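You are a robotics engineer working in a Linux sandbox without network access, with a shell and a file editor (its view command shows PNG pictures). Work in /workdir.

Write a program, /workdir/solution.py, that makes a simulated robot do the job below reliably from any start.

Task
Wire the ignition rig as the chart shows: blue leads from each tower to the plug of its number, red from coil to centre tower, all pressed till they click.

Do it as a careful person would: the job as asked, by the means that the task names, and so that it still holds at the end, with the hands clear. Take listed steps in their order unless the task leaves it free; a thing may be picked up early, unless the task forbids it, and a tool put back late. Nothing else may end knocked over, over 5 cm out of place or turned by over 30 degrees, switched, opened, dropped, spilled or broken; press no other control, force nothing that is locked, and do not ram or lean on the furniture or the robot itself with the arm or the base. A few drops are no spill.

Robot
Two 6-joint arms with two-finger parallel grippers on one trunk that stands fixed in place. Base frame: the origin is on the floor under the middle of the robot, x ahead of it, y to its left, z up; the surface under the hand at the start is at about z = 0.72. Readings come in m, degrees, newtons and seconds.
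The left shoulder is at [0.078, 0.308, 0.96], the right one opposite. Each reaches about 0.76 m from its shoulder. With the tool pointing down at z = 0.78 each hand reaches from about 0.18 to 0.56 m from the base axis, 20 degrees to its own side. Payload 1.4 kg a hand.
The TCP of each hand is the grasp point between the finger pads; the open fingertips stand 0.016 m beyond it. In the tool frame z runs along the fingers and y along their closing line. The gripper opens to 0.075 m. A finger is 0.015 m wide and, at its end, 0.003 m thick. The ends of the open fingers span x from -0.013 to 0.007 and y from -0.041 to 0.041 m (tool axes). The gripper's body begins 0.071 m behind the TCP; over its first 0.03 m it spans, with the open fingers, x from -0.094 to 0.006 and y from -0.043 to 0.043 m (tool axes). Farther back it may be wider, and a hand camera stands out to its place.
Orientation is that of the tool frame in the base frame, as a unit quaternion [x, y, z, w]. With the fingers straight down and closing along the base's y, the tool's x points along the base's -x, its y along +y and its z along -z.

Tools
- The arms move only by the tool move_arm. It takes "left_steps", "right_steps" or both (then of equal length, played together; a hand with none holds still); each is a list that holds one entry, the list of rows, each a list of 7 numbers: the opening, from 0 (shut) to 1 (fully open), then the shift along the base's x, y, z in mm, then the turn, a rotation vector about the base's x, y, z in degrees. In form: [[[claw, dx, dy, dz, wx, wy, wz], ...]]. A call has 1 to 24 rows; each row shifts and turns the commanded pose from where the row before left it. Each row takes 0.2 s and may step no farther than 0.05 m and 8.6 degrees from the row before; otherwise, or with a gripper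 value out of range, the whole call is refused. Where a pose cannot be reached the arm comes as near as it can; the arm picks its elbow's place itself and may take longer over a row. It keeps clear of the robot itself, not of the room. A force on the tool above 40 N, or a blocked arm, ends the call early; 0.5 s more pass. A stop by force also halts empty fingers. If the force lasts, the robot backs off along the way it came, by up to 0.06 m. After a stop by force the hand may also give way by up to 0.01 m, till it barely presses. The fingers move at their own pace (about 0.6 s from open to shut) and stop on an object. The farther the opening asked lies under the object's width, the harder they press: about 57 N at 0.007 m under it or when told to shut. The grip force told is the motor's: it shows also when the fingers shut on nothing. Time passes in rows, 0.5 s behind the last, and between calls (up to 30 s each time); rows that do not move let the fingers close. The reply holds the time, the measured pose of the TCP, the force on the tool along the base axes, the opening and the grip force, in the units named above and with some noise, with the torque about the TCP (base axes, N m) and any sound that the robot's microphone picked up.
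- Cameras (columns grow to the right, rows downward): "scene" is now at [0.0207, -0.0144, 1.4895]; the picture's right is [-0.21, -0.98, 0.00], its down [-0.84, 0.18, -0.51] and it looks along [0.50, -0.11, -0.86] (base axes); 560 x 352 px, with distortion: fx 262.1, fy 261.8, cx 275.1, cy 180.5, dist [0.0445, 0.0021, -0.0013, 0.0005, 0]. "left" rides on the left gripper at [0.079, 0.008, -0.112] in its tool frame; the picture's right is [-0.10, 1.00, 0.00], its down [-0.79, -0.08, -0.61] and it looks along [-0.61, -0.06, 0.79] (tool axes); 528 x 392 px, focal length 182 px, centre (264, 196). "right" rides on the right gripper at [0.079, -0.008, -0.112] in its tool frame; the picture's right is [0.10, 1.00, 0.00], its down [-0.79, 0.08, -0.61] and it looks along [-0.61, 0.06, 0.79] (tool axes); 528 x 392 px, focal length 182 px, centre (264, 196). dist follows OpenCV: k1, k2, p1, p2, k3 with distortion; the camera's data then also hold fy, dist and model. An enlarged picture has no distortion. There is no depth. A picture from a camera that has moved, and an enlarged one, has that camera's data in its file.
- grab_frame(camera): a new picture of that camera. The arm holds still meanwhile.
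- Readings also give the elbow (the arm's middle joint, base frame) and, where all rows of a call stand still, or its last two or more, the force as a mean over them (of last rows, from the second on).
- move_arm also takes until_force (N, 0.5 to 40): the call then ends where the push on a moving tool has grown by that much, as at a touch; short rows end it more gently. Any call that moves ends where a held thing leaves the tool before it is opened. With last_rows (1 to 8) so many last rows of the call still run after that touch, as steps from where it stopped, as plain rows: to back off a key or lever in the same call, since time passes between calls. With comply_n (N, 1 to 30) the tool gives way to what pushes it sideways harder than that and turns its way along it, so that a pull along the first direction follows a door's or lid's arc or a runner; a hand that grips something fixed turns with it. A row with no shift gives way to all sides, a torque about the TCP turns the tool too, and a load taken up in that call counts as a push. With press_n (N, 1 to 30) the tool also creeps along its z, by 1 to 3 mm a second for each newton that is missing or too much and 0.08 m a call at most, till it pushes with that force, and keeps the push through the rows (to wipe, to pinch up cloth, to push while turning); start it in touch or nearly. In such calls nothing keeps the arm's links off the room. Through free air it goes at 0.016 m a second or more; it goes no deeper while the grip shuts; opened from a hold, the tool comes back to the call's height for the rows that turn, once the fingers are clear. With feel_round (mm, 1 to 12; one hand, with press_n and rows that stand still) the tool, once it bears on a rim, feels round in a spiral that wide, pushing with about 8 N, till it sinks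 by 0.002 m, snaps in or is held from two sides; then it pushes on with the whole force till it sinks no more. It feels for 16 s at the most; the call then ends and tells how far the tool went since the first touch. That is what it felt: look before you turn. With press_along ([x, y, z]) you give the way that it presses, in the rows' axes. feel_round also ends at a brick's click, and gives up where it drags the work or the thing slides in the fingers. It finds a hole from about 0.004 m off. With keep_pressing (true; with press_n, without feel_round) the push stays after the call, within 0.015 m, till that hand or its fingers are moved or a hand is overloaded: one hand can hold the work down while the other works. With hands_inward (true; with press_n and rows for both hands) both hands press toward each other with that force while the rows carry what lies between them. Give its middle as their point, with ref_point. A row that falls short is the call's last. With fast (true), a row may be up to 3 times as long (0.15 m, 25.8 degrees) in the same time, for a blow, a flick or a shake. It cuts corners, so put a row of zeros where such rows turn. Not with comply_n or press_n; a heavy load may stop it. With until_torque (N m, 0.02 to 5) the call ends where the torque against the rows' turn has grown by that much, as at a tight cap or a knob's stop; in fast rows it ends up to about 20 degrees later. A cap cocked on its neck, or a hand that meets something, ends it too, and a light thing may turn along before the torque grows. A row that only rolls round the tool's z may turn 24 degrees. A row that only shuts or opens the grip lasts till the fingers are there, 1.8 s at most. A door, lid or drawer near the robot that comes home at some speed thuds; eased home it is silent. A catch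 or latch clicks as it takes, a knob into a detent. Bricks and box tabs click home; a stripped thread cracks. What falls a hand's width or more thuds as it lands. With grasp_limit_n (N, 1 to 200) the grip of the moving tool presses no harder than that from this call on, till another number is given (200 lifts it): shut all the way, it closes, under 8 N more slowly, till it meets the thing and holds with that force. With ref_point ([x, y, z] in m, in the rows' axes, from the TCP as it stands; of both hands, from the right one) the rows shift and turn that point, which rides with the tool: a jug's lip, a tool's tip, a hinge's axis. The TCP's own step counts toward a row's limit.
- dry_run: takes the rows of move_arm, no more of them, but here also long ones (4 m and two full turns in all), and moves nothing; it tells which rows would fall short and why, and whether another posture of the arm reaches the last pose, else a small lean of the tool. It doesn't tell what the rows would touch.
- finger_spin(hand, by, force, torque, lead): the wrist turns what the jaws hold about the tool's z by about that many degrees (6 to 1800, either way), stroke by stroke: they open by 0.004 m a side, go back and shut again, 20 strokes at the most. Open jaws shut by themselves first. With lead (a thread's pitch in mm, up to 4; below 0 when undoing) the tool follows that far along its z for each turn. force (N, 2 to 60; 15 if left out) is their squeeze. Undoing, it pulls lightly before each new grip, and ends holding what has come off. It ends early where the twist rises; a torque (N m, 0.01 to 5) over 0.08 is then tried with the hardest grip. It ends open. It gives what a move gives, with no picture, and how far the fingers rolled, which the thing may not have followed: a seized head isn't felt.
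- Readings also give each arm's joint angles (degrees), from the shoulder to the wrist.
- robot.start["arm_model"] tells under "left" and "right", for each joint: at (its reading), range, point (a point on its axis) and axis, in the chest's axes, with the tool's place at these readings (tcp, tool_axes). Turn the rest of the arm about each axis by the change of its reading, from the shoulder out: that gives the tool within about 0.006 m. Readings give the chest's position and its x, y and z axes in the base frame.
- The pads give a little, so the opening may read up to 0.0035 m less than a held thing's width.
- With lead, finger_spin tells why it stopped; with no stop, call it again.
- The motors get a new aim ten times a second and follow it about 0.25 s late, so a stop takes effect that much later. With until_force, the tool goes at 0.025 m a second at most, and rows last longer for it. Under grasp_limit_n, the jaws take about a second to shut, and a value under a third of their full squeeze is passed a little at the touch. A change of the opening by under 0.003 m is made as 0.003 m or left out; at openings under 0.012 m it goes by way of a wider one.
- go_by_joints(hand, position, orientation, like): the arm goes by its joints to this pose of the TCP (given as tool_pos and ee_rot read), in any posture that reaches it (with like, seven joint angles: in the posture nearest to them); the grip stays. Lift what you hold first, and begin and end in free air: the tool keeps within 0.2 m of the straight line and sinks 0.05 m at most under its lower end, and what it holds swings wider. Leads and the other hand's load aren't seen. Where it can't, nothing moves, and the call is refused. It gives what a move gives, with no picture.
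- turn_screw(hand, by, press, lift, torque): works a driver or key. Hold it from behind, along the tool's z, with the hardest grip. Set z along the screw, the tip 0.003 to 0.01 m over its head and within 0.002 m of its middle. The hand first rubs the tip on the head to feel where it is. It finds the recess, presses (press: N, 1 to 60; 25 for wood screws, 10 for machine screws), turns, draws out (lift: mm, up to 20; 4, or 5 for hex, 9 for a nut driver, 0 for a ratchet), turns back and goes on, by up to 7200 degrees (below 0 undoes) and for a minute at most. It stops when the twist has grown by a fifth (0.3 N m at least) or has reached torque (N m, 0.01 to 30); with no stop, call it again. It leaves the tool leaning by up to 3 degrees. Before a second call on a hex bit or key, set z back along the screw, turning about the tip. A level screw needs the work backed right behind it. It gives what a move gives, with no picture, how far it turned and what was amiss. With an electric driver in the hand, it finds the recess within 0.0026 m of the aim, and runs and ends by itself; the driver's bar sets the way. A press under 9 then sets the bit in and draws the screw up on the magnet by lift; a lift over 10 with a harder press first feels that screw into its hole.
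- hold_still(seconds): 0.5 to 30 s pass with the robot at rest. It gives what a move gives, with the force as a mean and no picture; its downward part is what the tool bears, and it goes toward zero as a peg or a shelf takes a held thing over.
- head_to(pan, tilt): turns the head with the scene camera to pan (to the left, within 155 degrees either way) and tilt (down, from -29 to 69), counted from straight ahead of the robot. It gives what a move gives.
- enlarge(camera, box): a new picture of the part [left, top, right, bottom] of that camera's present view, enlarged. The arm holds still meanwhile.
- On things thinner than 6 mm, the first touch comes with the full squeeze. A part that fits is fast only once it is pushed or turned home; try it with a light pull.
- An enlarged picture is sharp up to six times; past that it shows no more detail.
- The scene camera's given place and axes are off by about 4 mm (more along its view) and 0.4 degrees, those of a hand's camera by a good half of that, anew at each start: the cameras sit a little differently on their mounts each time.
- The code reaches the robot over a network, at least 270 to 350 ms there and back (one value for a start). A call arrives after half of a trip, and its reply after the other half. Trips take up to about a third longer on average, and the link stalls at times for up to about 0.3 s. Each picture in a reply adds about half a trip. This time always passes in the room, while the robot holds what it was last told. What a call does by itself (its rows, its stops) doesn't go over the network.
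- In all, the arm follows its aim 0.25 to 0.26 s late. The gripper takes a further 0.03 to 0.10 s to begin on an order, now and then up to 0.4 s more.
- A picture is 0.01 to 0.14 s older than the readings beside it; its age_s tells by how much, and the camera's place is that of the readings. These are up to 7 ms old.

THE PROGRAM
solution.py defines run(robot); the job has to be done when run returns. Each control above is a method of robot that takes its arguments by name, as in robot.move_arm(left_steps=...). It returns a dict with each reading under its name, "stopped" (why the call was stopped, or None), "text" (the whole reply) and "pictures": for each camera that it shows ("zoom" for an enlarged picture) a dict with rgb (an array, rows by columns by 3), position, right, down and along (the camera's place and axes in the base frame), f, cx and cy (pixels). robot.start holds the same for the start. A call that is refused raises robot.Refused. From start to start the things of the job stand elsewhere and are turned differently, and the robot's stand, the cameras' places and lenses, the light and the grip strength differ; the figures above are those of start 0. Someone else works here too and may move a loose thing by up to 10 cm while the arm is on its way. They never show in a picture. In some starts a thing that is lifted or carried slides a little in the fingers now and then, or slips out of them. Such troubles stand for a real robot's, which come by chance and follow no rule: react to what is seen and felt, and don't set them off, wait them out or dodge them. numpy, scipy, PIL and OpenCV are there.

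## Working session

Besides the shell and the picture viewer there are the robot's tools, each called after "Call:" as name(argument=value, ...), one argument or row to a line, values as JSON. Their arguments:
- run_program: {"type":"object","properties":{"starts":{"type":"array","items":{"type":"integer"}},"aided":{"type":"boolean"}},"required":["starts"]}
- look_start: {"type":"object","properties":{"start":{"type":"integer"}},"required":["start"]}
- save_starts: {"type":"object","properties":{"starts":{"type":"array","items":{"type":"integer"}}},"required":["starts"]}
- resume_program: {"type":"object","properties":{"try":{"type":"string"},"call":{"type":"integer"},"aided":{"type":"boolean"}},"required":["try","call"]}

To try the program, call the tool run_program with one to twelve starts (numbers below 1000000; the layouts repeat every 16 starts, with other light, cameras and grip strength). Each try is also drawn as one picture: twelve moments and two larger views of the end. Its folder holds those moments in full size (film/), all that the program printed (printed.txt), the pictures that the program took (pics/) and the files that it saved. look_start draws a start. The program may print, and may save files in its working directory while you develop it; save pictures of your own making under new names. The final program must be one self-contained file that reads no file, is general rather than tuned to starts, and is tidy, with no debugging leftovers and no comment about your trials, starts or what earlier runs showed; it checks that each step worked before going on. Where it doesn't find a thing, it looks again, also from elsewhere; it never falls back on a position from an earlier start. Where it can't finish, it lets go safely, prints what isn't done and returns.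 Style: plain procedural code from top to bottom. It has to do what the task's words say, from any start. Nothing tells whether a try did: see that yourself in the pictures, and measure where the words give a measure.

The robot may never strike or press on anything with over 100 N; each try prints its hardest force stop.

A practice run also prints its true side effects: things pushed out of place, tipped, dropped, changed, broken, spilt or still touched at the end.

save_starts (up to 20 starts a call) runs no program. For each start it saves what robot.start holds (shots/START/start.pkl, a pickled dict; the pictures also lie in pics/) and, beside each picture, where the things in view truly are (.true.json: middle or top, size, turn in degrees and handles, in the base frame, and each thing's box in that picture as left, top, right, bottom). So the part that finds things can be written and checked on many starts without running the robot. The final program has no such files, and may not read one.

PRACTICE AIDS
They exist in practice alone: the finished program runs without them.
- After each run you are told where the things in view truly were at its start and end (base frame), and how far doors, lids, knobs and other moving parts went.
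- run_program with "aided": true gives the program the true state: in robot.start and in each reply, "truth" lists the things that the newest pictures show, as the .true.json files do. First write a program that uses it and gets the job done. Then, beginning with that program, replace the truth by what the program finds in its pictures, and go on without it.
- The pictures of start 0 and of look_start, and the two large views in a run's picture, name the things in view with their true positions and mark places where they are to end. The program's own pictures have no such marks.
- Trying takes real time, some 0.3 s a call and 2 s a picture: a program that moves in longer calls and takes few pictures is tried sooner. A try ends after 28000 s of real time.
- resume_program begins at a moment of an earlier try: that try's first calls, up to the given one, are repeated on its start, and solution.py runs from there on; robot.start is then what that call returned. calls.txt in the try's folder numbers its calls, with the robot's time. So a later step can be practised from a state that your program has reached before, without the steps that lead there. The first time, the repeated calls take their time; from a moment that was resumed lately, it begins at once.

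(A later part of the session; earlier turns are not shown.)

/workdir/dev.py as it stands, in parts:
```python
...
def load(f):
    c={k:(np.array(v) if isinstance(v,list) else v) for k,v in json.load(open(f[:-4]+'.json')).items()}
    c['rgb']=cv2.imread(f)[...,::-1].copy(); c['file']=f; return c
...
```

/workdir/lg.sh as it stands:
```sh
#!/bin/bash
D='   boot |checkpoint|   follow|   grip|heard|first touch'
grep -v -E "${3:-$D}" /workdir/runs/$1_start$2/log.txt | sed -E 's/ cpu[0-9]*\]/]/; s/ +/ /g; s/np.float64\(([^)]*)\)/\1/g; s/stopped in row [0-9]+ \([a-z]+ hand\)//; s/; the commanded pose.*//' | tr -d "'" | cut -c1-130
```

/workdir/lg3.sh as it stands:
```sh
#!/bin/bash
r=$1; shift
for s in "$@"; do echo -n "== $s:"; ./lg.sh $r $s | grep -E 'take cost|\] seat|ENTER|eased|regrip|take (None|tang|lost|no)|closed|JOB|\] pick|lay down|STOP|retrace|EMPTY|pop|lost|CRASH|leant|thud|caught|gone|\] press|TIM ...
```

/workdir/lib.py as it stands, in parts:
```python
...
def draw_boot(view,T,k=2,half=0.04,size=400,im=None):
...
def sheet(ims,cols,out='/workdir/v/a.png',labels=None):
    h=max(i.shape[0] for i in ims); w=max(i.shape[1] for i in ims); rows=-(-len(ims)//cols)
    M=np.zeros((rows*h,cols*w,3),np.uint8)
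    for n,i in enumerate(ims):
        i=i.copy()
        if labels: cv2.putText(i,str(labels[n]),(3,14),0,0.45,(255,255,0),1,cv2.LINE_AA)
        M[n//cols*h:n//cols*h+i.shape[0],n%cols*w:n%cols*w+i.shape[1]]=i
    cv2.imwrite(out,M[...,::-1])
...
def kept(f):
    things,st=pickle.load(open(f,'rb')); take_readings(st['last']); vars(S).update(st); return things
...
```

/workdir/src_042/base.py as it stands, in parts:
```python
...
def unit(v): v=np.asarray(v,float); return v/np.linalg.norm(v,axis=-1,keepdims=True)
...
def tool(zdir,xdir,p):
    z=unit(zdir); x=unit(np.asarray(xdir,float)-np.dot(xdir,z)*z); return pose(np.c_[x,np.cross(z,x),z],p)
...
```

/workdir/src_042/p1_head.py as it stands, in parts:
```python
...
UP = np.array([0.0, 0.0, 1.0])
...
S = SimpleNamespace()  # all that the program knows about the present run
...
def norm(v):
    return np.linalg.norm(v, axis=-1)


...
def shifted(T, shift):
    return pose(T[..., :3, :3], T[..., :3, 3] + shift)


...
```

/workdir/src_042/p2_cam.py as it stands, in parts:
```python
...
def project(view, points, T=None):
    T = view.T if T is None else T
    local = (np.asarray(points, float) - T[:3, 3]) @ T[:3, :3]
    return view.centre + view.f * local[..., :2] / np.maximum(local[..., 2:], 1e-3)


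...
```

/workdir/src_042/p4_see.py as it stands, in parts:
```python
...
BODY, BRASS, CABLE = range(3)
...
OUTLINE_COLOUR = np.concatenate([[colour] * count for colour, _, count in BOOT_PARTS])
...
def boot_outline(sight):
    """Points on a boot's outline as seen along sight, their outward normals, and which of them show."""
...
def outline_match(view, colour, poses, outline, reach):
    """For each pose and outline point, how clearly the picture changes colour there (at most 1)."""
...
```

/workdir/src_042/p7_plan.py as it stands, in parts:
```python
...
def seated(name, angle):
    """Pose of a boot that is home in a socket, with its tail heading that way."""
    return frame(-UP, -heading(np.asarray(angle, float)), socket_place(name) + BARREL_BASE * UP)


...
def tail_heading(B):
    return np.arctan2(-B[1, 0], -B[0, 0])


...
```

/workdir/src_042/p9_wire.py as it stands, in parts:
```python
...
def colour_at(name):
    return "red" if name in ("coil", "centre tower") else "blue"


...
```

```bash
cd /workdir && ./lg3.sh 042 104 | fold -w 200;  ./lg3.sh 042 106 | fold -w 200
```

```text
== 104: @60 pick R blue 3.3 [ 0.23 -0.21 0.75] @70 JOB1 t1.8  OK @121 take tangled lay @150 pick L blue 2.8 [0.08 0.24 0.75] @158 JOB1 t6.7 t2.2  OK t0.5  OK @238 RP1 -20,-30 1.7 l-49 EF FAILTF @260 L
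T1 -20,-90 2.9 l42 ETeF p1.0 @295 RP1 -20,-90 2.4 l-45 ETeF p1.0 @346 pick L blue 0.9 [0.05 0.16 0.77] @360 JOB2 t4.1g t3.5  OK t4.2  OK @436 RP2 -100,-70 6.0 l-43 ETeF ETeF p1.8 @496 regrip L T 2.0 [
 62 -12 -1.] [-20 20.] [-0.9 0 -0.4] closed 0.006  @527 regripped [-36 -27 5.] 0.0104 @529 LT2 -100,-70 1.9 l-36 ETeF p0.8 @581 pick L blue 1.0 [0.17 0.28 0.75] @592 JOB5 tinf t2.8  OK t7.1g t5.6 t5.7
  OK @695 RT5 -130,140 5.9 l54 ETeF p1.0 @729 regrip L T 2.3 [94 9 14.] [ 0 20.] [-0.6 0 -0.8] closed 0.0052 closed 0.006  @769 regripped [ -0 -28 1.] 0.0097 @771 LP5 -130,140 0.9 l-0 ETeF p0.3 @826 p
ick L blue 0.0 [0.08 0.29 0.73] @836 JOB6 t0.5  OK t3.6g t2.6  OK @911 LP6 -10,20 2.6 l45 ETeF p2.4 @948 STOP  40 N p1.3 @971 RT6 -10,20 1.8 l41 ETeF p0.7 @1024 pick L red -1.6 [-0.06 0.17 0.77] @1034
 JOB, t1.4  OK t0.1  OK @1100 Lcentre T40,50 2.4 l24 ETeF p0.9 @1165 Rcoil 40,50 2.2 l49 ETeT @1201 pick R blue 0.0 [ 0.04 -0.32 0.73] @1211 JOB3 t3.6g t1.7  retrace 232 233 t2.9  OK t8.1 t5.6 t5.5  O
K @1343 LT3 10,-10 5.5 l50 EF FAILTF @1364 LT3 70,110 6.8 l46 ETeF p1.3 @1401 regrip R T 1.1 [-99 -24 22.] [-10 20.] [-0.4 -0.4 -0.8] closed 0.0063  @1436 regripped [ -2 -19 -2.] 0.0097 @1438 RP3 70,1
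10 0.9 l-2 ETeF p0.3 @1539 pick R blue 19.4 [ 0.06 -0.08 0.77] @1549 JOB4 @1550 STOP  touch retrace 78 100 retrace 0 100 take lost @1659 pick R blue 18.4 [ 0.04 -0.11 0.79] @1668 JOB4 @1669 STOP  touc
h retrace 30 112 retrace 3 112 take lost @1754 pick R blue 19.1 [-0.07 -0.08 0.75] @1764 pick missed @1776 pick R blue 36.3 [-0 -0.06 0.84] @1787 pick missed @1810 JOB None @1912 JOB None @1992 pick L
 blue 38.1 [0.03 0.08 0.74] @2001 pick missed @2024 JOB None @2105 pick R blue 20.8 [-0.07 -0.17 0.77] @2115 JOB4 @2116 STOP  touch retrace 73 162 retrace 2 162 take lost @2204 pick R blue 6.3 [ 0.09 
-0.03 0.82] @2217 pick missed @2228 pick R blue 18.4 [ 0.07 -0.08 0.76] @2241 pick missed @2264 JOB None @2342 pick R blue 21.2 [ 0.1 -0.08 0.79] @2348 pick missed @2360 pick R blue 21.6 [ 0.12 -0.08 
0.74] @2369 pick missed @2380 JOB None @2448 pick R blue 15.8 [-0 -0.1 0.84] @2461 pick missed @2485 pick R blue 18.6 [ 0.06 -0.06 0.8 ] @2499 pick missed @2511 JOB None @2590 pick R blue 22.0 [-0.01 
-0.08 0.81] @2604 JOB4 @2605 STOP  touch retrace 18 125 retrace 2 125 take lost TIME
== 106: @64 pick R blue -0.1 [0.05 0.13 0.78] @73 JOB1 @89 take tangled lay @137 pick L blue 2.4 [0.08 0.29 0.75] @147 JOB1 t0.0  OK @196 take tangled lay lay @240 pick R blue 4.4 [ 0.03 -0.26 0.76] @
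249 JOB1 t2.6  OK t5.2 t8.9g t4.0  OK @340 LT1 -100,-10 4.0 l-52 ETeT @359 RP1 -100,-10 3.2 l41 ETeF p0.8 @423 pick L red 3.6 [0.12 0.34 0.74] @432 JOB, t1.9   OK t6.9 tinf t5.6  OK @533 Rcoil -50,-50
 5.5 l1 ETeF p.2 @588 regrip L T 3.9 [161 8 -17.] [50 10.] [-1 0 -0.2]    @639 regripped [161 8 -17.] 0.0094 @639 regrip L T 3.6 [161 8 -17.] [50 10.] [-1 0 -0.2] closed 0.0 closed 0.0 closed 0.0 @669
 regripped [161 8 -17.] 0.0094 @669 regrip L T 3.8 [161 8 -17.] [50 10.] [-1 0 -0.2] closed 0.0 closed 0.0 closed 0.0 @698 regripped [161 8 -17.] 0.0094  t0.2  OK @779 Lcentre T-50,-50 1.7 l28 ETeF p0
.5 @815 Rcoil -50,-50 1.4 l1 ETeF p.4 @884 pick L blue 2.0 [0.1 0.25 0.77] @893 JOB2 t0.2  OK t7.7g t5.6 t7.2 t4.7  OK @996 RP2 -150,-100 5.9 l-28 ETeF p1.4 @1050 regrip L T 1.8 [-23 7 3.] [-20 20.] [
-0.2 0.8 -0.6] closed 0.0062  @1083 regripped [-20 -32 2.] 0.0101 @1085 LT2 -150,-100 1.7 l-20 ETeF p0.7 @1140 pick L blue 1.0 [0.05 0.2 0.74] @1150 JOB5 t2.8  OK t4.9g t4.3  OK @1237 RT5 -140,170 6.6
 l-31 @1246 regrip R F 1.5 [-43 17 -6.] [10 20.] [-0.6 0 -0.8] closed 0.0059 closed 0.0086  @1285 regripped [ 8 -21 -1.] 0.0105 t3.1g t3.1  OK @1333 LP5 50,100 2.4 l37 ETeF p1.7 @1374 STOP  43 N p0.8 
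@1398 RT5 50,100 1.7 l8 ETeT @1463 pick L blue 0.1 [0.16 0.22 0.75] @1476 JOB6 t1.3  OK t2.9g t0.9  OK @1547 RT6 -20,20 2.0 l-31 EF FAILTF @1561 RT6 10,50 5.8 l-41 EF FAILTF @1577 LP6 -10,-10 8.0 l33 
ETeF p0.6 @1613 regrip R T 0.6 [-42 -23 8.] [ 0 20.] [-0.7 -0.3 -0.6] closed 0.0059   @1652 regripped [ -0 -30 0.] 0.0094 @1654 RT6 -10,-10 4.3 l-0 ETeF p0.2 @1707 pick R blue 1.3 [ 0.15 -0.2 0.76] @1
715 JOB3 t1.2  OK t2.6  OK @1790 RP3 10,-10 2.2 l-61 FAILTT retrace 684 688 @1791 STOP  40 N @1793 STOP  43 N retrace 95 211 t3.5g t0.8  OK @1840 RP3 10,20 5.0 l-42 ETeF p0.8 @1879 LT3 10,20 1.3 l9 @1
881 regrip L T 0.8 [ -1 -15 -1.] [20 20.] [-0.8 0.4 -0.4] closed 0.0062  @1912 regripped [ 28 -31 -3.] 0.0109 @1913 LT3 10,20 1.5 l28 EF FAILTF @1935 LT3 -60,20 4.5 l38 EF FAILTF @1952 regrip L T 0.7 
[ 40 -48 -11.] [20 20.] [-0.5 0.6 -0.6] closed 0.0062  @1979 regripped [ 20 -30 -4.] 0.0105 @1980 LT3 20,20 5.0 l20 EF FAILTF @2040 JOB3 @2050 STOP : the arm was blocked closed 0.0078  @2094 STOP  41 
N @2095 STOP  40 N  t3.7g t1.6  OK @2177 LT3 -120,-90 8.0 l-20 ETeT @2195 RP3 -120,-90 2.5 l-9 ETeF p0.3 @2250 pick R blue 0.0 [ 0.15 -0.25 0.78] @2262 JOB4 t1.8  OK t0.9  OK @2332 RT4 -120,-10 2.4 l-
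51 EF FAILTF @2352 RT4 -110,-70 3.9 l-47 EF FAILTF @2420 LP4 -150,60 9.2 l-44 ETeT @2455 regrip R T 0.8 [-43 1 1.] [-30 10.] [-0.7 0.3 -0.6] @2478 regripped [-44 -2 2.] 0.0097 @2479 RT4 -150,-10 6.6 l
-44 @2514 STOP : the arm was blocked EF FAILTF @2520 RT4 -150,-40 10.2 l-45 EF FAILTF @2581 regrip R T 0.8 [-45 1 0.] [-10 30.] [-0.7 0.3 -0.6] closed 0.0059  @2621 regripped [-16 -25 3.] 0.0097 @2622
 RT4 -150,-70 9.6 l-16 EF FAILTF @2642 RT4 -150,-10 12.2 l-14 EF FAILTF @2706 regrip R T 0.4 [ -7 -15 4.] [ 0 30.] [-0.4 -0.4 -0.8] closed 0.0066  @2737 regripped [ -3 -39 3.] 0.0097 @2738 RT4 -150,60
 7.9 l-3 @2749 STOP  48 N EF FAILTF @2755 RT4 -150,120 11.2 l0 EF FAILTF @2776 RT4 -150,-70 15.8 l2 EF FAILTF @2826 JOB4  @2851 STOP : the arm was blocked t4.0g t2.6  OK @2901 LP4 -160,120 18.6 l-45 E
TeF p1.0 @2937 regrip R T 1.0 [-41 17 -9.] [-30 10.] [-0.8 0 -0.6] closed 0.0059  @2969 regripped [-37 -14 2.] 0.0101 @2970 RT4 -160,-10 11.2 l-37 EF FAILTF @3025 regrip R T 0.7 [-43 -10 4.] [10 30.] 
[-0.5 -0.2 -0.8] closed 0.0062  @3056 regripped [ 2 -34 -1.] 0.0094 @3058 RT4 -160,120 9.4 l2 EF FAILTF @3078 RT4 -160,-40 11.7 l3 EF FAILTF @3126 RT4 -160,60 14.0 l-1 @3133 STOP  44 N EF FAILTF @3138
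 regrip R T 0.7 [ 1 -34 -3.] [-20 20.] [-0.5 -0.2 -0.8] closed 0.0059  @3171 regripped [-27 -27 6.] 0.0101 @3172 RT4 -160,-10 11.9 l-27 EF FAILTF @3228 RT4 -160,-70 15.5 l-31 TIME
```

```bash
cd /workdir && cat lg.sh; ./lg.sh 042 100 | grep -nE 'heard|pop|EMPTY|holes|inspect|\] press|top gone|JOB' | cut -c1-190 | head -90
```

```text
#!/bin/bash
D='   boot |checkpoint|   follow|   grip|heard|first touch'
grep -v -E "${3:-$D}" /workdir/runs/$1_start$2/log.txt | sed -E 's/ cpu[0-9]*\]/]/; s/ +/ /g; s/np.float64\(([^)]*)\)/\1/g; s/stopped in row [0-9]+ \([a-z]+ hand\)//; s/; the commanded pose.*//' | tr -d "'" | cut -c1-130
4:[68 167s] JOB ((tower 1, plug 1), blue)
33:[169 348s] press tower 1 2.3
51:[206 409s] press plug 1 0.4
64:[228 442s] press plug 1 0.2
76:[249 476s] press plug 1 0.2
85:[277 519s] holes plug 1 [0.16 0.22 0.24 0.26 0.31]
86:[277 519s] inspect [210, 294] [] {t1: 10, p1: 45}
89:[298 557s] JOB ((tower 2, plug 2), blue)
165:[521 1045s] press tower 2 0.8
173:[549 1090s] inspect [300, 294, 138, 222] [] {t1: 10, p1: 45, p2: 125, t2: -14}
177:[581 1157s] JOB ((tower 5, plug 5), blue)
256:[755 1552s] press tower 5 1.6
285:[832 1685s] press plug 5 2.6
292:[856 1732s] holes plug 1 [0.16 0.22 0.22 0.24 0.36]
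293:[856 1732s] holes plug 2 [0. 0.18 0.2 0.26 0.3 ]
294:[856 1732s] holes plug 5 [0.2 0.24 0.25 0.27 0.32]
296:[856 1732s] inspect [294, 294, 132, 222, 294, 288] [plug 6] {t1: 10, p1: 45, p2: 125, t2: -14, t5: -115, p5: -165}
313:[878 1773s] inspect [114, 306, 228, 228, 252, 276] [] {t1: 10, p1: 45, p2: 125, t2: -14, p5: -135, t5: -110}
317:[908 1835s] JOB ((tower 6, plug 6), blue)
387:[1049 2123s] press tower 6 2.6
415:[1130 2257s] press plug 6 0.4
428:[1150 2292s] press plug 6 0.2
439:[1179 2345s] holes plug 1 [0.16 0.18 0.22 0.25 0.32]
440:[1179 2345s] inspect [114, 126, 36, 210, 282, 294, 78, 294] [] {t1: 10, p1: 45, p2: 125, t2: -14, p5: -135, t5: -110, t6: 155, p6:
444:[1214 2418s] JOB ((coil, centre tower), red)
451:[1241 2500s] inspect [306, 288, 120, 192, 282, 288, 84, 294] [] {t1: -10, p1: 35, p2: 125, t2: -14, p5: -135, t5: -110, t6: 155, p
455:[1275 2570s] JOB ((coil, centre tower), red)
556:[1409 2989s] press centre tower 2.2
573:[1442 3045s] press coil 0.6
580:[1469 3083s] holes plug 1 [0.13 0.17 0.21 0.26 0.31]
581:[1469 3083s] inspect [234, 30, 162, 66, 282, 306, 306, 210, 126, 222] [] {t1: -40, p1: 80, p2: 125, t2: -20, p5: -135, t5: -110, t
590:[1539 3229s] JOB ((tower 3, plug 3), blue)
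803:[2152 4428s] press tower 3 0.2
811:[2178 4471s] holes plug 1 [0.19 0.21 0.23 0.25 0.35]
812:[2178 4471s] inspect [252, 24, 108, 186, 306, 132, 288, 294, 126, 216, 90, 270] [] {t1: -40, p1: 80, p2: 125, t2: -14, p5: -135, t
815:[2198 4514s] JOB ((tower 4, plug 4), blue)
900:[2454 4987s] press tower 4 2.0
914:[2487 5033s] press tower 4 1.7
920:[2505 5052s] press tower 4 1.5
952:[2595 5153s] press tower 4 1.8
972:[2633 5216s] press plug 4 0.1
980:[2659 5257s] holes plug 3 [0. 0.04 0.12 0.34 0.73]
981:[2659 5257s] EMPTY plug 3
982:[2659 5257s] holes plug 4 [0.2 0.22 0.22 0.31 0.31]
983:[2659 5257s] inspect [186, 204, 126, 174, 282, 30, 138, 306, 288, 210, 102, 0, 210] [] {t1: -45, p1: 80, p2: 120, t2: -40, p5: -13
984:[2659 5257s] JOB ((tower 3, plug 3), blue)
1028:[2762 5436s] press plug 3 0.1
1038:[2792 5485s] inspect [138, 24, 306, 306, 132, 90, 216, 306, 120, 216, 216, 180, 282, 288] [] {t1: -50, p1: 80, p2: 120, t2: -40, p
```

```bash
cd /workdir && ./lg.sh 042 104 | awk -F'[][ ]' '$2>=335 && $2<=600' | grep -vE 'push|pin |top |follow' | cut -c1-170; ./lg.sh 042 104 | grep inspect | cut -c1-220
```

```text
[346 735s] options [0.08 0.19] [(b, 4.1), (b, 1.1), (b, 1.0), (b, 0.9), (r, 8.0)]
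[346 735s] pick left blue 0.9 [0.05 0.16 0.77]
[360 757s] JOB ((tower 2, plug 2), blue)
[369 787s] scan [(0.65, 240)] [222, 144] 
[370 787s] in the way 0.0
[370 787s] take cost 4.1 True [ 0. 30.]
[370 787s] way 71 0.0
[371 802s] way 446 0.008
[373 811s] way 474 0.008
[376 822s] way 488 0.009
[380 835s] scan [(0.8, 276), (0.77, 288)] [282, 120, 60, 42] 
[381 835s] in the way 0.0
[381 835s] take cost 3.5 False [-40. 20.]
[400 867s] closed 0.0097
[402 867s] plan cost 2.0
[402 867s] way 599 0.16
[402 867s] hand over cost 4.3 [-0. -0.33 -0.09] 0.33
[404 876s] way 599 0.056
[408 898s] take None
[415 910s] scan [(0.84, 234)] [234] 
[416 910s] in the way 0.0
[416 910s] take cost 4.2 False [60. 10.]
[432 938s] closed 0.0105
[435 938s] plan cost 6.0
[435 938s] take None
[435 938s] waits {left: 0.3, right: 0.5}
[435 938s] way 248 0.003
[436 948s] seat right plug 2 {left: -100.0, right: -70.0} cost 6.0 [-43. -19. 8.]
[440 951s] hover [0.5 0.9 0.4] [-1. -1. 4.] q3 151
[446 959s] land u -4.7 v -0.9 z -3.5 0.2 brass 0.0 [-0.9 -0.4 -3.5] rim cover 0
[452 969s] land u -2.8 v -1.1 z -4.4 0.36 brass 0.0 [-3. -1.6 -5.2] cover 0
[452 969s] ENTER True
[457 983s] eased False [-1.7 -4.6 -3.3] [-6. -1. 8.]
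[458 985s] pull 0 -3.9 [-4. -1. 6.] 0.009
[459 986s] pull 4 0.3 [-1. -0. -1.] 0.0095
[465 993s] hover [0. 1.8 0.3] [ 1. -0. 3.] q3 151
[471 1000s] land u -6.5 v -0.2 z -5.5 0.34 brass 0.0 [-2.3 -0.6 -6.1] cover 0
[471 1000s] ENTER True
[476 1015s] eased False [ -0.2 -1.6 -12.6] [-8. -2. 15.]
[478 1019s] press plug 2 1.8
[496 1049s] regrip left True cost 2.0 [ 62. -12. -1.] [-20. 20.] [-0.9 0. -0.4]
[510 1072s] closed 0.006
[512 1079s] turned 0.006 [-3. -3. -4.] [-0. 11. 6.]
[516 1080s] again True [ 1.2 11.1 7.4]
[522 1089s] closed 0.0104
[527 1098s] regripped [-36. -27. 5.] 0.0104
[529 1106s] seat left tower 2 {left: -100.0, right: -70.0} cost 1.9 [-36. -27. 5.]
[531 1108s] hover [-0.4 -0.2 -0.2] [-0. 4. 2.] q3 100
[537 1116s] land u -5.2 v -0.0 z -5.3 0.46 brass 0.0 [-1.9 0.7 -6.2] cover 0
[537 1116s] ENTER True
[542 1130s] eased False [ 0.8 1. -12.2] [-5. 7. 11.]
[544 1134s] press tower 2 0.8
[569 1177s] inspect [198, 300, 306, 216] [] {t1: -20, p1: -100, p2: -70, t2: -105}
[581 1205s] options [0.08 0.25] [(b, 1.0), (b, 1.0), (r, 1.8)]
[581 1205s] pick left blue 1.0 [0.17 0.28 0.75]
[592 1222s] JOB ((tower 5, plug 5), blue)
[334 709s] inspect [294, 300] [] {t1: -20, p1: -100}
[569 1177s] inspect [198, 300, 306, 216] [] {t1: -20, p1: -100, p2: -70, t2: -105}
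[815 1670s] inspect [198, 294, 294, 216, 18, 108] [] {t1: -20, p1: -100, p2: -70, t2: -105, t5: 145, p5: -130}
[1013 2062s] inspect [192, 300, 72, 216, 60, 156, 252, 66] [] {t1: -20, p1: -100, p2: -70, t2: -105, t5: 145, p5: -125, p6: -20, t
[1190 2406s] inspect [198, 306, 288, 246, 42, 168, 288, 288, 294, 306] [] {t1: -20, p1: -100, p2: -70, t2: -105, t5: 145, p5: -125
[1482 2982s] inspect [66, 48, 90, 240, 42, 156, 276, 90, 294, 306, 12, 306] [] {t1: -20, p1: -95, p2: -70, t2: -105, t5: 140, p5: 
[1577 3243s] inspect [42, 120, 144, 294, 228, 168, 180, 198, 294, 306, 84, 300] [] {t1: -20, p1: -100, p2: -70, t2: -84, t5: 145, 
[1696 3510s] inspect [0, 288, 300, 288, 240, 306, 294, 204, 300, 306, 12, 222] [] {t1: -20, p1: -105, p2: -70, t2: -84, t5: 145, p
[1821 3778s] inspect [306, 270, 300, 306, 144, 162, 288, 150, 294, 306, 282, 264] [] {t1: -20, p1: -105, p2: -70, t2: -84, t5: 145
[1923 3994s] inspect [186, 306, 306, 294, 222, 270, 174, 162, 294, 306, 102, 228] [] {t1: -20, p1: -105, p2: -70, t2: -84, t5: 145
[2034 4236s] inspect [42, 270, 96, 288, 60, 156, 216, 78, 288, 306, 6, 294] [] {t1: -20, p1: -105, p2: -74, t2: -89, t5: 149, p5: 
[2147 4526s] inspect [306, 306, 150, 300, 234, 168, 186, 144, 300, 306, 12, 282] [] {t1: -20, p1: -100, p2: -84, t2: -84, t5: 145,
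[2274 4786s] inspect [300, 300, 294, 306, 114, 156, 270, 102, 288, 306, 12, 306] [] {t1: -5, p1: -105, p2: -95, t2: -84, t5: 145, 
[2390 5021s] inspect [306, 306, 294, 282, 240, 162, 174, 66, 306, 306, 0, 252] [] {t1: -10, p1: -105, p2: -90, t2: -84, t5: 145, p
[2521 5294s] inspect [306, 294, 288, 246, 66, 168, 282, 144, 288, 306, 96, 306] [] {t1: -5, p1: -100, p2: -90, t2: -84, t5: 145, p
[2632 5544s] inspect [216, 264, 294, 192, 126, 276, 258, 198, 294, 216, 276, 216] [] {t1: -5, p1: -105, p2: -90, t2: -84, t5: 145,
```

```bash
cd /workdir && ./lg.sh 042 106 | awk -F'[][ ]' '$2>=2195 && $2<=2900' | grep -E 'inspect|cover|COVER|SWIVEL|drag|seat |land|ENTER|STOP|JOB' | cut -c1-170 | head -90
```

```text
[2195 4042s] seat right plug 3 {left: -120.0, right: -90.0} cost 2.5 [ -9. -21. 0.]
[2204 4052s] land u -4.8 v -0.2 z -4.0 0.4 brass 0.0 [ 0.4 1.7 -4.1] cover 0
[2204 4052s] ENTER True
[2239 4112s] inspect [138, 216, 72, 306, 288, 258, 306, 192, 0, 156, 174, 42] [] {t1: -105, p1: -14, cr: -80, cl: -90, p2: -90, t2
[2262 4162s] JOB ((tower 4, plug 4), blue)
[2332 4311s] seat right tower 4 {left: -120.0, right: -10.0} cost 2.4 [-51. -0. -2.]
[2345 4325s] land u -3.0 v -1.8 z -2.2 0.31 brass 1.0 [ 1.1 -4.5 -2.4] cover 15
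[2346 4327s] COVERED
[2346 4327s] ENTER False
[2351 4332s] seat failed True False [array([-1., 1., 1.]), array([ 1., 1., -0.])]
[2352 4337s] seat right tower 4 {left: -110.0, right: -70.0} cost 3.9 [-47. 2. -2.]
[2372 4356s] land u -3.4 v -0.8 z -3.8 0.43 brass 1.0 [-4.3 -1.5 -4.6] rim cover 0
[2388 4375s] land u 1.6 v -1.1 z -1.6 0.58 brass 1.0 [ 1. -2.6 -3.2] cover 0
[2400 4390s] land u -2.5 v 2.9 z -1.6 0.56 brass 1.0 [-2.2 -0.5 -4.1] cover 3
[2406 4399s] land u -3.5 v 0.8 z -4.6 0.41 brass 1.0 [-4.7 0.4 -5.5] rim cover 1
[2412 4406s] ENTER False
[2418 4411s] seat failed True False [array([ 2., -2., 0.]), array([-0., 1., -0.])]
[2420 4420s] seat left plug 4 {left: -150.0, right: 60.0} cost 9.2 [-44. -20. 2.]
[2428 4429s] land u -2.6 v 2.9 z -2.3 0.45 brass 1.0 [ 2.1 1.4 -3. ] cover 0
[2436 4439s] land u -1.0 v -4.8 z -2.4 0.45 brass 1.0 [-4.6 4.7 -3.8] cover 0
[2446 4452s] land u -8.8 v -0.2 z -10.6 0.36 brass 0.0 [ -0.4 4.2 -10.9] cover 0
[2446 4452s] ENTER True
[2479 4514s] seat right tower 4 {left: -150.0, right: -10.0} cost 6.6 [-44. -2. 2.]
[2514 4545s] STOP : the arm was blocked
[2514 4545s] ENTER False
[2519 4550s] seat failed True False [array([ 3., -1., -0.])]
[2520 4554s] seat right tower 4 {left: -150.0, right: -40.0} cost 10.2 [-45. -2. 2.]
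[2529 4564s] land u 1.2 v 2.0 z 0.8 0.58 brass 1.0 [-1.1 2. -0.7] cover 0
[2535 4572s] land u 1.3 v 1.9 z 0.5 0.59 brass 1.0 [ 0.1 0.4 -2.2] cover 1
[2543 4583s] land u -7.0 v 1.4 z -3.2 0.44 brass 1.0 [-6. -1.8 -4.2] rim cover 0
[2553 4595s] land u -5.5 v 1.1 z -2.8 0.48 brass 1.0 [-4.6 -1.9 -4.1] rim cover 0
[2563 4607s] land u -3.9 v 1.2 z -2.9 0.5 brass 1.0 [-2.9 -0.6 -4.2] rim cover 0
[2573 4619s] land u -3.6 v -0.5 z -3.3 0.5 brass 1.0 [-1.3 -2. -4.9] rim cover 0
[2576 4623s] ENTER False
[2581 4628s] seat failed True False [array([ 1., 1., -1.])]
[2622 4690s] seat right tower 4 {left: -150.0, right: -70.0} cost 9.6 [-16. -25. 3.]
[2631 4699s] land u -0.2 v -2.3 z -4.4 0.45 brass 1.0 [-1.3 -2.9 -3.7] cover 13
[2632 4701s] COVERED
[2632 4701s] ENTER False
[2641 4712s] seat failed True False [array([ 0., 1., -1.])]
[2642 4716s] seat right tower 4 {left: -150.0, right: -10.0} cost 12.2 [-14. -18. 1.]
[2651 4726s] land u 3.6 v 1.2 z 4.1 0.62 brass 1.0 [-0.7 0.3 3. ] cover 0
[2661 4738s] land u 2.3 v 1.1 z 4.3 0.61 brass 1.0 [-1.8 -0.7 3.1] cover 0
[2667 4746s] land u -1.4 v 0.3 z 3.9 0.55 brass 1.0 [-5.6 -2.6 2.8] cover 0
[2679 4760s] land u -6.9 v 1.0 z 0.2 0.4 brass 1.0 [-8.1 -1.9 -0.1] rim cover 0
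[2701 4779s] ENTER False
[2706 4783s] seat failed True False [array([-2., 2., -1.])]
[2738 4834s] seat right tower 4 {left: -150.0, right: 60.0} cost 7.9 [ -3. -39. 3.]
[2749 4844s] STOP : the force on the tool passed its limit at 48 N (the readings are fro
[2749 4844s] ENTER False
[2754 4849s] seat failed True False [array([ 0., -1., -1.])]
[2755 4853s] seat right tower 4 {left: -150.0, right: 120.0} cost 11.2 [ 0. -39. 3.]
[2764 4863s] land u -13.0 v 0.1 z -5.8 0.18 brass 0.0 [ 2.1 -3.3 -5.8] cover 23
[2765 4865s] COVERED
[2765 4865s] ENTER False
[2774 4877s] seat failed True False [array([ 1., -2., -0.])]
[2776 4887s] seat right tower 4 {left: -150.0, right: -70.0} cost 15.8 [ 2. -38. 3.]
[2785 4897s] land u 2.0 v 3.8 z -1.1 0.57 brass 1.0 [ 5.1 -3.2 -3.3] cover 3
[2797 4911s] land u -7.6 v 1.6 z -4.1 0.27 brass 1.0 [ 0.9 1.9 -4.1] rim cover 31
[2798 4913s] COVERED
[2798 4913s] ENTER False
[2802 4917s] seat failed True False [array([ 0., -0., -0.])]
[2826 4980s] inspect [234, 294, 180, 252, 288, 306, 294, 192, 306, 288, 282, 276, 108] [] {t1: -115, p1: -14, cr: -45, cl: -110, p
[2826 4980s] JOB ((tower 4, plug 4), blue)
[2851 5025s] STOP : the arm was blocked
```

```bash
cd /workdir && cat t105.py; grep -E 'heard|leant' runs/042_start100/log.txt | cut -c1-100 | grep -vE 'thud' | head -60; ./lg.sh 042 100 | awk -F'[][ ]' '$2>=189 && $2<=277' | cut -c1-120
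```

```text
# rig keeps: run:start:call
from lib import *
ims=[];lab=[]
for a in sys.argv[1:]:
    r,s,n=a.split(':')
    f=min(glob.glob(f'runs/{r}_start{s}/keep_*_rig.pkl'),key=lambda f:abs(int(f.split('keep_')[1][:4])-int(n)))
    views,lines=kept(f)
    for v in views:
        im=draw_lines(v,[l for l in lines.values() if len(l)>1])
        ims.append((255*(im/255.)**0.7).astype(np.uint8)); lab.append(a+v.camera+str({n[0]+n[-1]:round(float(cable_over(v,socket_place(n))),2) for n in SOCKETS if n not in S.plugged}))
sheet(ims,3,labels=lab)
[184 368s cpu25] {heard: snap}
[265 497s cpu27] {heard: snap}
[458 937s cpu98] {heard: snap}
[537 1071s cpu103] {heard: snap}
[774 1585s cpu188] {heard: snap}
[843 1704s cpu194] {heard: snap}
[1061 2140s cpu276] {heard: snap}
[1166 2320s cpu281] {heard: snap}
[1421 3005s cpu503] {heard: snap}
[1457 3064s cpu503] {heard: snap}
[1654 3467s cpu557] {heard: snap}
[1851 3752s cpu574] {heard: pop}
[1988 4187s cpu696] {heard: snap}
[2166 4448s cpu710] {heard: snap}
[2612 5179s cpu771] {heard: snap}
[2647 5237s cpu772] {heard: snap}
[2686 5294s cpu779] {heard: pop}
[2740 5392s cpu787] {heard: snap}
[2780 5461s cpu788] {heard: snap}
[189 383s] seat left plug 1 {left: 60.0, right: 10.0} cost 1.2 [ 8. -20. -2.]
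[193 386s] hover [-0.4 -0.3 0.2] [-2. 1. -0.] q3 57
[194 386s] pin [ 3.2 -2.4 24.2] read [ 2.1 -2.3 22.1] 0.74 0.9
[196 389s] pin [-0.4 -2. 6.8] read [-0.5 -1.7 6.9] 0.66 0.88
[199 394s] land u -5.4 v 0.4 z -7.2 0.38 brass 0.0 [-0.3 1.8 -7. ] cover 0
[199 394s] ENTER True
[200 396s] push 11 [-0. 0.8 -3.6] [-2. 0. 8.]
[201 399s] push 15 [ 0.3 1.7 -5.6] [-5. 0. 16.]
[202 402s] push 19 [-0.7 1.7 -7.2] [-1. -0. 22.]
[203 405s] push 22 [-2.1 2.9 -9.3] [ 1. -3. 24.]
[204 406s] eased False [ -0.2 3.8 -11.5] [ 2. -2. 8.]
[206 409s] press plug 1 0.4
[211 413s] top [0.55 0.51] [ 0. -0.3 18.1]
[214 415s] top [0.53 0.52] [ 1.2 0.7 11.7]
[217 418s] top [0.56 0.43] [ 0.3 -0.1 4.6]
[219 422s] push 6 [-0. -0.3 -0.8] [-4. 1. 8.]
[220 423s] push 11 [-0.8 -0.6 -2.2] [-7. 1. 13.]
[221 426s] push 15 [-2. -1.5 -3.6] [ 2. -1. 21.]
[222 429s] push 19 [-4.1 -1.9 -5.7] [-2. -0. 24.]
[223 432s] push 22 [-5.1 -2.2 -8.1] [ 1. -0. 28.]
[224 435s] push 25 [ -6.7 -2.7 -12. ] [-4. 2. 28.]
[225 438s] push 28 [ -7.4 -2.9 -13.9] [ 4. -1. 36.]
[226 439s] STOP : the force on the tool passed its limit at 42 N (the readings are fro
[226 439s] push 31 [-2.7 -3.6 -5.6] [-3. 1. 13.]
[228 442s] press plug 1 0.2
[232 445s] top [0.53 0.68] [ 5. 1.2 19.7]
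[235 447s] top [0.41 0.65] [ 1.3 2.4 12.7]
[238 450s] top [0.32 0.55] [-0.1 1.1 2.9]
[240 454s] push 6 [-1. -0.1 -1.4] [-1. 0. 5.]
[241 455s] push 11 [-1.3 -0.6 -2.5] [ 3. -0. 13.]
[242 458s] push 15 [-1.9 -0.5 -3.4] [-1. 1. 17.]
[243 461s] push 19 [-3.1 -0.4 -5.3] [ 1. -1. 23.]
[244 464s] push 22 [-4.2 -0.4 -6.6] [ 2. 0. 26.]
[245 467s] push 25 [-5. -0.2 -9.7] [ 2. 0. 27.]
[246 469s] push 28 [ -5.5 -0.9 -12.6] [-5. 2. 32.]
[247 472s] push 31 [ -6. -0.2 -13.8] [ 4. -1. 39.]
[249 476s] press plug 1 0.2
[253 478s] top [0.52 0.65] [ 1.6 1.8 19.4]
[256 481s] top [0.4 0.65] [ 2.5 2.3 11.5]
[259 483s] top [0.35 0.57] [-1.1 1.2 5.4]
[261 487s] push 6 [-0.1 1. -1. ] [ 1. -0. 9.]
[262 488s] push 11 [-0.6 1.5 -2.2] [-1. -0. 14.]
[263 491s] push 15 [-1. 1.3 -3.3] [ 2. -1. 20.]
[264 494s] push 19 [-2.8 1.1 -5.3] [ 0. -1. 24.]
[265 497s] push 22 [-3.4 1.4 -7.7] [-3. 1. 27.]
[277 519s] holes plug 1 [0.16 0.22 0.24 0.26 0.31]
[277 519s] inspect [210, 294] [] {t1: 10, p1: 45}
```

```bash
cd /workdir && ls runs/042_start100 | grep -E 'stop|blocked|rig' | tr '\n' ' '; cat > t143.py <<'E'
from lib import *
for f in sorted(glob.glob('runs/042_start100/keep_*_stop.pkl')):
    th=kept(f); print(f[-18:], [l for l in th[1].split('\n') if 'heard' in l or 'stopped' in l])
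ims=[];lab=[]
for f in sorted(glob.glob('runs/042_start100/keep_*_rig.pkl')):
    n=f.split('keep_')[1][:4]
    if n not in ('0277','1179','1241','1469','2178','2792'): continue
    views,lines=kept(f)
    for v in views:
        ims.append(draw_boot(v,S.plugged['plug 1'],size=260,half=0.035)); lab.append(n+v.camera)
sheet(ims,5,labels=lab)
E
python3 t143.py
```

```text
keep_0277_rig.pkl keep_0549_rig.pkl keep_0856_rig.pkl keep_0878_rig.pkl keep_1179_rig.pkl keep_1241_rig.pkl keep_1278_stop.pkl keep_1283_stop.pkl keep_1287_blocked.pkl keep_1289_stop.pkl keep_1293_stop.pkl keep_1298_stop.pkl keep_1303_stop.pkl keep_1469_rig.pkl keep_2178_rig.pkl keep_2659_rig.pkl keep_2792_rig.pkl keep_1278_stop.pkl ['stopped in row 7 (left hand): the force on the tool passed its limit at 40 N (the readings are from after the stop); the commanded pose is now the measured one']
keep_1283_stop.pkl ['stopped in row 10 (left hand): the force on the tool passed its limit at 42 N (the readings are from after the stop); the commanded pose is now the measured one']
keep_1289_stop.pkl ['stopped in row 6 (left hand): the force on the tool passed its limit at 40 N (the readings are from after the stop); the commanded pose is now the measured one']
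keep_1293_stop.pkl ['stopped in row 9 (left hand): the force on the tool passed its limit at 40 N (the readings are from after the stop); the commanded pose is now the measured one']
keep_1298_stop.pkl ['stopped in row 13 (left hand): the force on the tool passed its limit at 40 N (the readings are from after the stop); the commanded pose is now the measured one']
keep_1303_stop.pkl ['stopped in row 8 (left hand): the force on the tool passed its limit at 40 N (the readings are from after the stop); the commanded pose is now the measured one']
```

View /workdir/v/a.png

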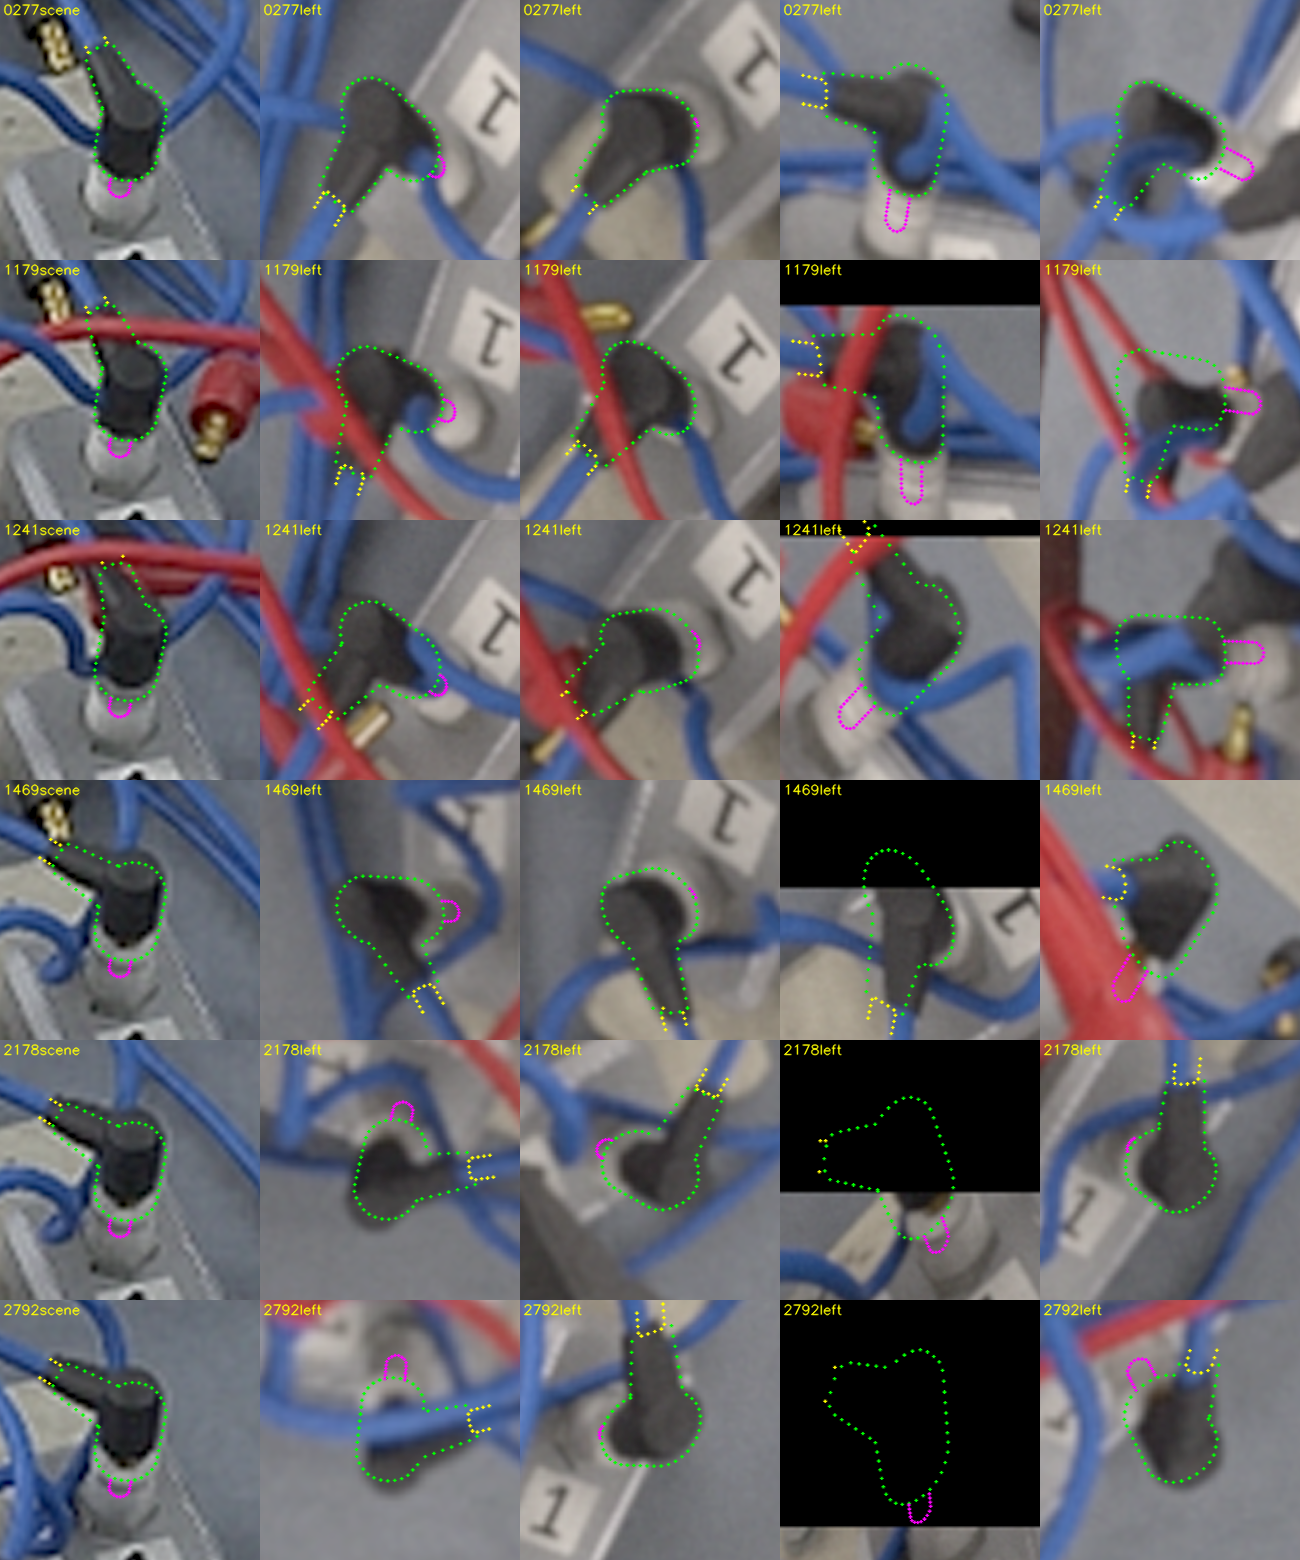

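```bash
cd /workdir && cat > t144.py <<'E'
from lib import *
H=np.array([-0.002,0,0.002,0.004,0.006,0.008,0.010])
def scores(views,name,B):
    ang=tail_heading(B)+np.radians([-10,-5,0,5,10])
    base=seated(name,ang)
    sh=np.array([[x,y,0] for x in (-0.001,0,0.001) for y in (-0.001,0,0.001)])
    P=shifted(base[None,:,None],H[:,None,None,None]*UP+sh[None,None])
    flat=P.reshape(-1,4,4); out=[]
    for v in views:
        pts,nr,shown=boot_outline(unit(B[:3,3]-v.T[:3,3])@B[:3,:3])
        m=outline_match(v,colour_at(name),flat,(pts,nr,shown&(OUTLINE_COLOUR==BODY)),0.0012).sum(1)/(shown&(OUTLINE_COLOUR==BODY)).sum()
        out.append(m.reshape(P.shape[:3]).max(2))
    return np.array(out) # view,h,angle
if __name__=='__main__':
  res=[]
  for d in sys.argv[2:]:
    for f in sorted(glob.glob(f'runs/{d}/keep_*_rig.pkl')):
        views,lines=kept(f)
        for name,B in S.plugged.items():
            res.append((f[5:],name,scores(views,name,B),[v.slack for v in views]))
  pickle.dump(res,open(sys.argv[1],'wb'))
E
(time python3 t144.py t144a.pkl '042_start*') 2>&1 | grep real & (time python3 t144.py t144b.pkl '040_start*') 2>&1 | grep real; wait
cat > t145.py <<'E'
import pickle,numpy as np
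np.set_printoptions(precision=2,suppress=True,linewidth=200)
res=pickle.load(open('t144a.pkl','rb'))+pickle.load(open('t144b.pkl','rb'))
rows=[]
for f,name,s,sl in res:
    t=s.mean(0).max(1)
    rows.append((t[3:].max()-t[:2].max(),f,name,t))
rows.sort(key=lambda r:-r[0])
print(len(rows),np.percentile([r[0] for r in rows],[1,10,50,90,95,99]))
for r in rows[:40]: print('%.3f'%r[0],r[1][:-8],r[2],r[3])
print([(round(r[0],3),r[1][-12:-8]) for r in rows if 'start100' in r[1] and r[2]=='plug 1'])
E
python3 t145.py
```

```text
real	0m15.142s
real	0m16.493s
1788 [-0.28 -0.18 -0.1  -0.03 -0.02  0.03]
0.209 042_start100/keep_2659 plug 1 [0.33 0.44 0.55 0.62 0.64 0.63 0.56]
0.203 042_start100/keep_2178 plug 1 [0.26 0.33 0.43 0.5  0.53 0.53 0.48]
0.162 042_start100/keep_1469 plug 1 [0.36 0.47 0.58 0.63 0.59 0.54 0.47]
0.155 042_start100/keep_2792 plug 1 [0.27 0.36 0.47 0.52 0.51 0.47 0.37]
0.139 042_start104/keep_2034 tower 3 [0.31 0.37 0.47 0.51 0.5  0.45 0.38]
0.118 042_start104/keep_1482 tower 3 [0.31 0.37 0.45 0.49 0.44 0.37 0.31]
0.111 042_start104/keep_2274 tower 3 [0.39 0.48 0.56 0.59 0.58 0.52 0.43]
0.106 042_start100/keep_1241 plug 1 [0.38 0.44 0.53 0.54 0.49 0.43 0.37]
0.089 042_start102/keep_1953 coil [0.18 0.19 0.2  0.23 0.27 0.28 0.26]
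0.083 042_start104/keep_2521 tower 3 [0.4  0.45 0.49 0.53 0.49 0.37 0.29]
0.079 042_start104/keep_2390 tower 3 [0.4  0.49 0.55 0.57 0.54 0.47 0.4 ]
0.073 042_start104/keep_1923 tower 3 [0.34 0.38 0.41 0.44 0.45 0.45 0.38]
0.055 042_start105/keep_2114 centre tower [0.35 0.43 0.47 0.48 0.47 0.4  0.31]
0.046 042_start104/keep_1821 tower 3 [0.36 0.42 0.47 0.47 0.45 0.43 0.36]
0.038 042_start104/keep_1696 plug 1 [0.51 0.53 0.56 0.57 0.52 0.48 0.43]
0.035 042_start102/keep_2600 tower 3 [0.37 0.4  0.44 0.44 0.42 0.41 0.38]
0.034 042_start104/keep_2632 tower 3 [0.48 0.53 0.56 0.56 0.51 0.46 0.4 ]
0.029 042_start102/keep_2600 tower 5 [0.39 0.4  0.42 0.43 0.41 0.38 0.34]
0.029 042_start104/keep_2147 tower 3 [0.29 0.34 0.36 0.37 0.36 0.32 0.27]
0.021 042_start102/keep_1953 centre tower [0.72 0.74 0.78 0.76 0.63 0.45 0.33]
0.018 042_start96/keep_2110 centre tower [0.09 0.11 0.12 0.1  0.09 0.11 0.13]
0.018 042_start99/keep_2032 plug 1 [0.36 0.4  0.42 0.41 0.41 0.39 0.35]
0.018 042_start97/keep_1812 tower 1 [0.38 0.42 0.44 0.43 0.38 0.31 0.27]
0.017 042_start97/keep_1363 tower 1 [0.56 0.63 0.64 0.65 0.6  0.53 0.43]
0.016 042_start104/keep_1577 tower 3 [0.45 0.5  0.52 0.51 0.5  0.48 0.41]
0.016 042_start104/keep_2034 plug 2 [0.47 0.5  0.53 0.52 0.47 0.4  0.37]
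0.016 040_start93/keep_1880 tower 6 [0.17 0.19 0.21 0.21 0.21 0.2  0.19]
0.015 040_start86/keep_1623 plug 2 [0.74 0.76 0.79 0.78 0.69 0.6  0.53]
0.013 040_start86/keep_1623 centre tower [0.37 0.39 0.42 0.4  0.34 0.32 0.32]
0.013 040_start88/keep_1959 tower 4 [0.36 0.36 0.38 0.38 0.34 0.34 0.34]
0.012 040_start87/keep_2148 tower 1 [0.3  0.3  0.3  0.31 0.3  0.28 0.27]
0.010 040_start93/keep_1880 tower 2 [0.38 0.39 0.4  0.4  0.37 0.34 0.32]
0.009 040_start93/keep_1880 tower 4 [0.35 0.36 0.37 0.37 0.37 0.36 0.33]
0.008 042_start104/keep_2632 tower 1 [0.39 0.42 0.42 0.42 0.38 0.32 0.3 ]
0.008 042_start99/keep_1807 plug 1 [0.42 0.45 0.45 0.45 0.44 0.41 0.36]
0.008 042_start97/keep_0916 tower 1 [0.55 0.61 0.62 0.62 0.58 0.51 0.41]
0.007 040_start91/keep_2770 plug 3 [0.45 0.46 0.48 0.47 0.45 0.41 0.37]
0.006 042_start105/keep_2114 tower 3 [0.39 0.41 0.42 0.42 0.39 0.37 0.33]
0.005 042_start102/keep_1953 tower 6 [0.37 0.4  0.41 0.41 0.36 0.36 0.35]
0.005 040_start91/keep_2170 tower 6 [0.45 0.48 0.5  0.48 0.44 0.38 0.32]
[(np.float64(0.209), '2659'), (np.float64(0.203), '2178'), (np.float64(0.162), '1469'), (np.float64(0.155), '2792'), (np.float64(0.106), '1241'), (np.float64(-0.061), '0549'), (np.float64(-0.088), '0878'), (np.float64(-0.102), '1179'), (np.float64(-0.116), '0277'), (np.float64(-0.132), '0856')]
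```

```bash
cd /workdir && cat > t146.py <<'E'
from lib import *
ims=[];lab=[]
for a in sys.argv[1:]:
    r,s,n=a.split(':')
    f=min(glob.glob(f'runs/{r}_start{s}/keep_*_air.pkl'),key=lambda f:abs(int(f.split('keep_')[1][:4])-int(n)))
    views,holder,colour=kept(f)
    for v in views:
        im=(255*(v.rgb/255.)**0.7).astype(np.uint8); c=project(v,tool(holder)[:3,3]); cv2.circle(im,tuple(c.astype(int)),4,(0,255,0),1)
        ims.append(cv2.resize(im,(440,327))); lab.append(a+v.camera)
sheet(ims,4,labels=lab)
E
python3 t146.py 042:104:369 042:104:380 042:104:415; grep -h "hand over" runs/04[02]_start*/log.txt runs/039_start*/log.txt | python3 -c "
import sys,re,numpy as np
v=[]
for l in sys.stdin:
    b=re.findall(r'\[([-\d. ]+)\]',l.split('hand over')[1])[0]; v.append(np.linalg.norm([float(x) for x in b.split()]))
print(len(v),np.sort(v)[-25:].round(2))"
```

```text
269 [0.18 0.18 0.18 0.19 0.19 0.19 0.19 0.19 0.2  0.2  0.2  0.21 0.21 0.21
 0.21 0.21 0.21 0.22 0.23 0.23 0.24 0.26 0.27 0.28 0.34]
```

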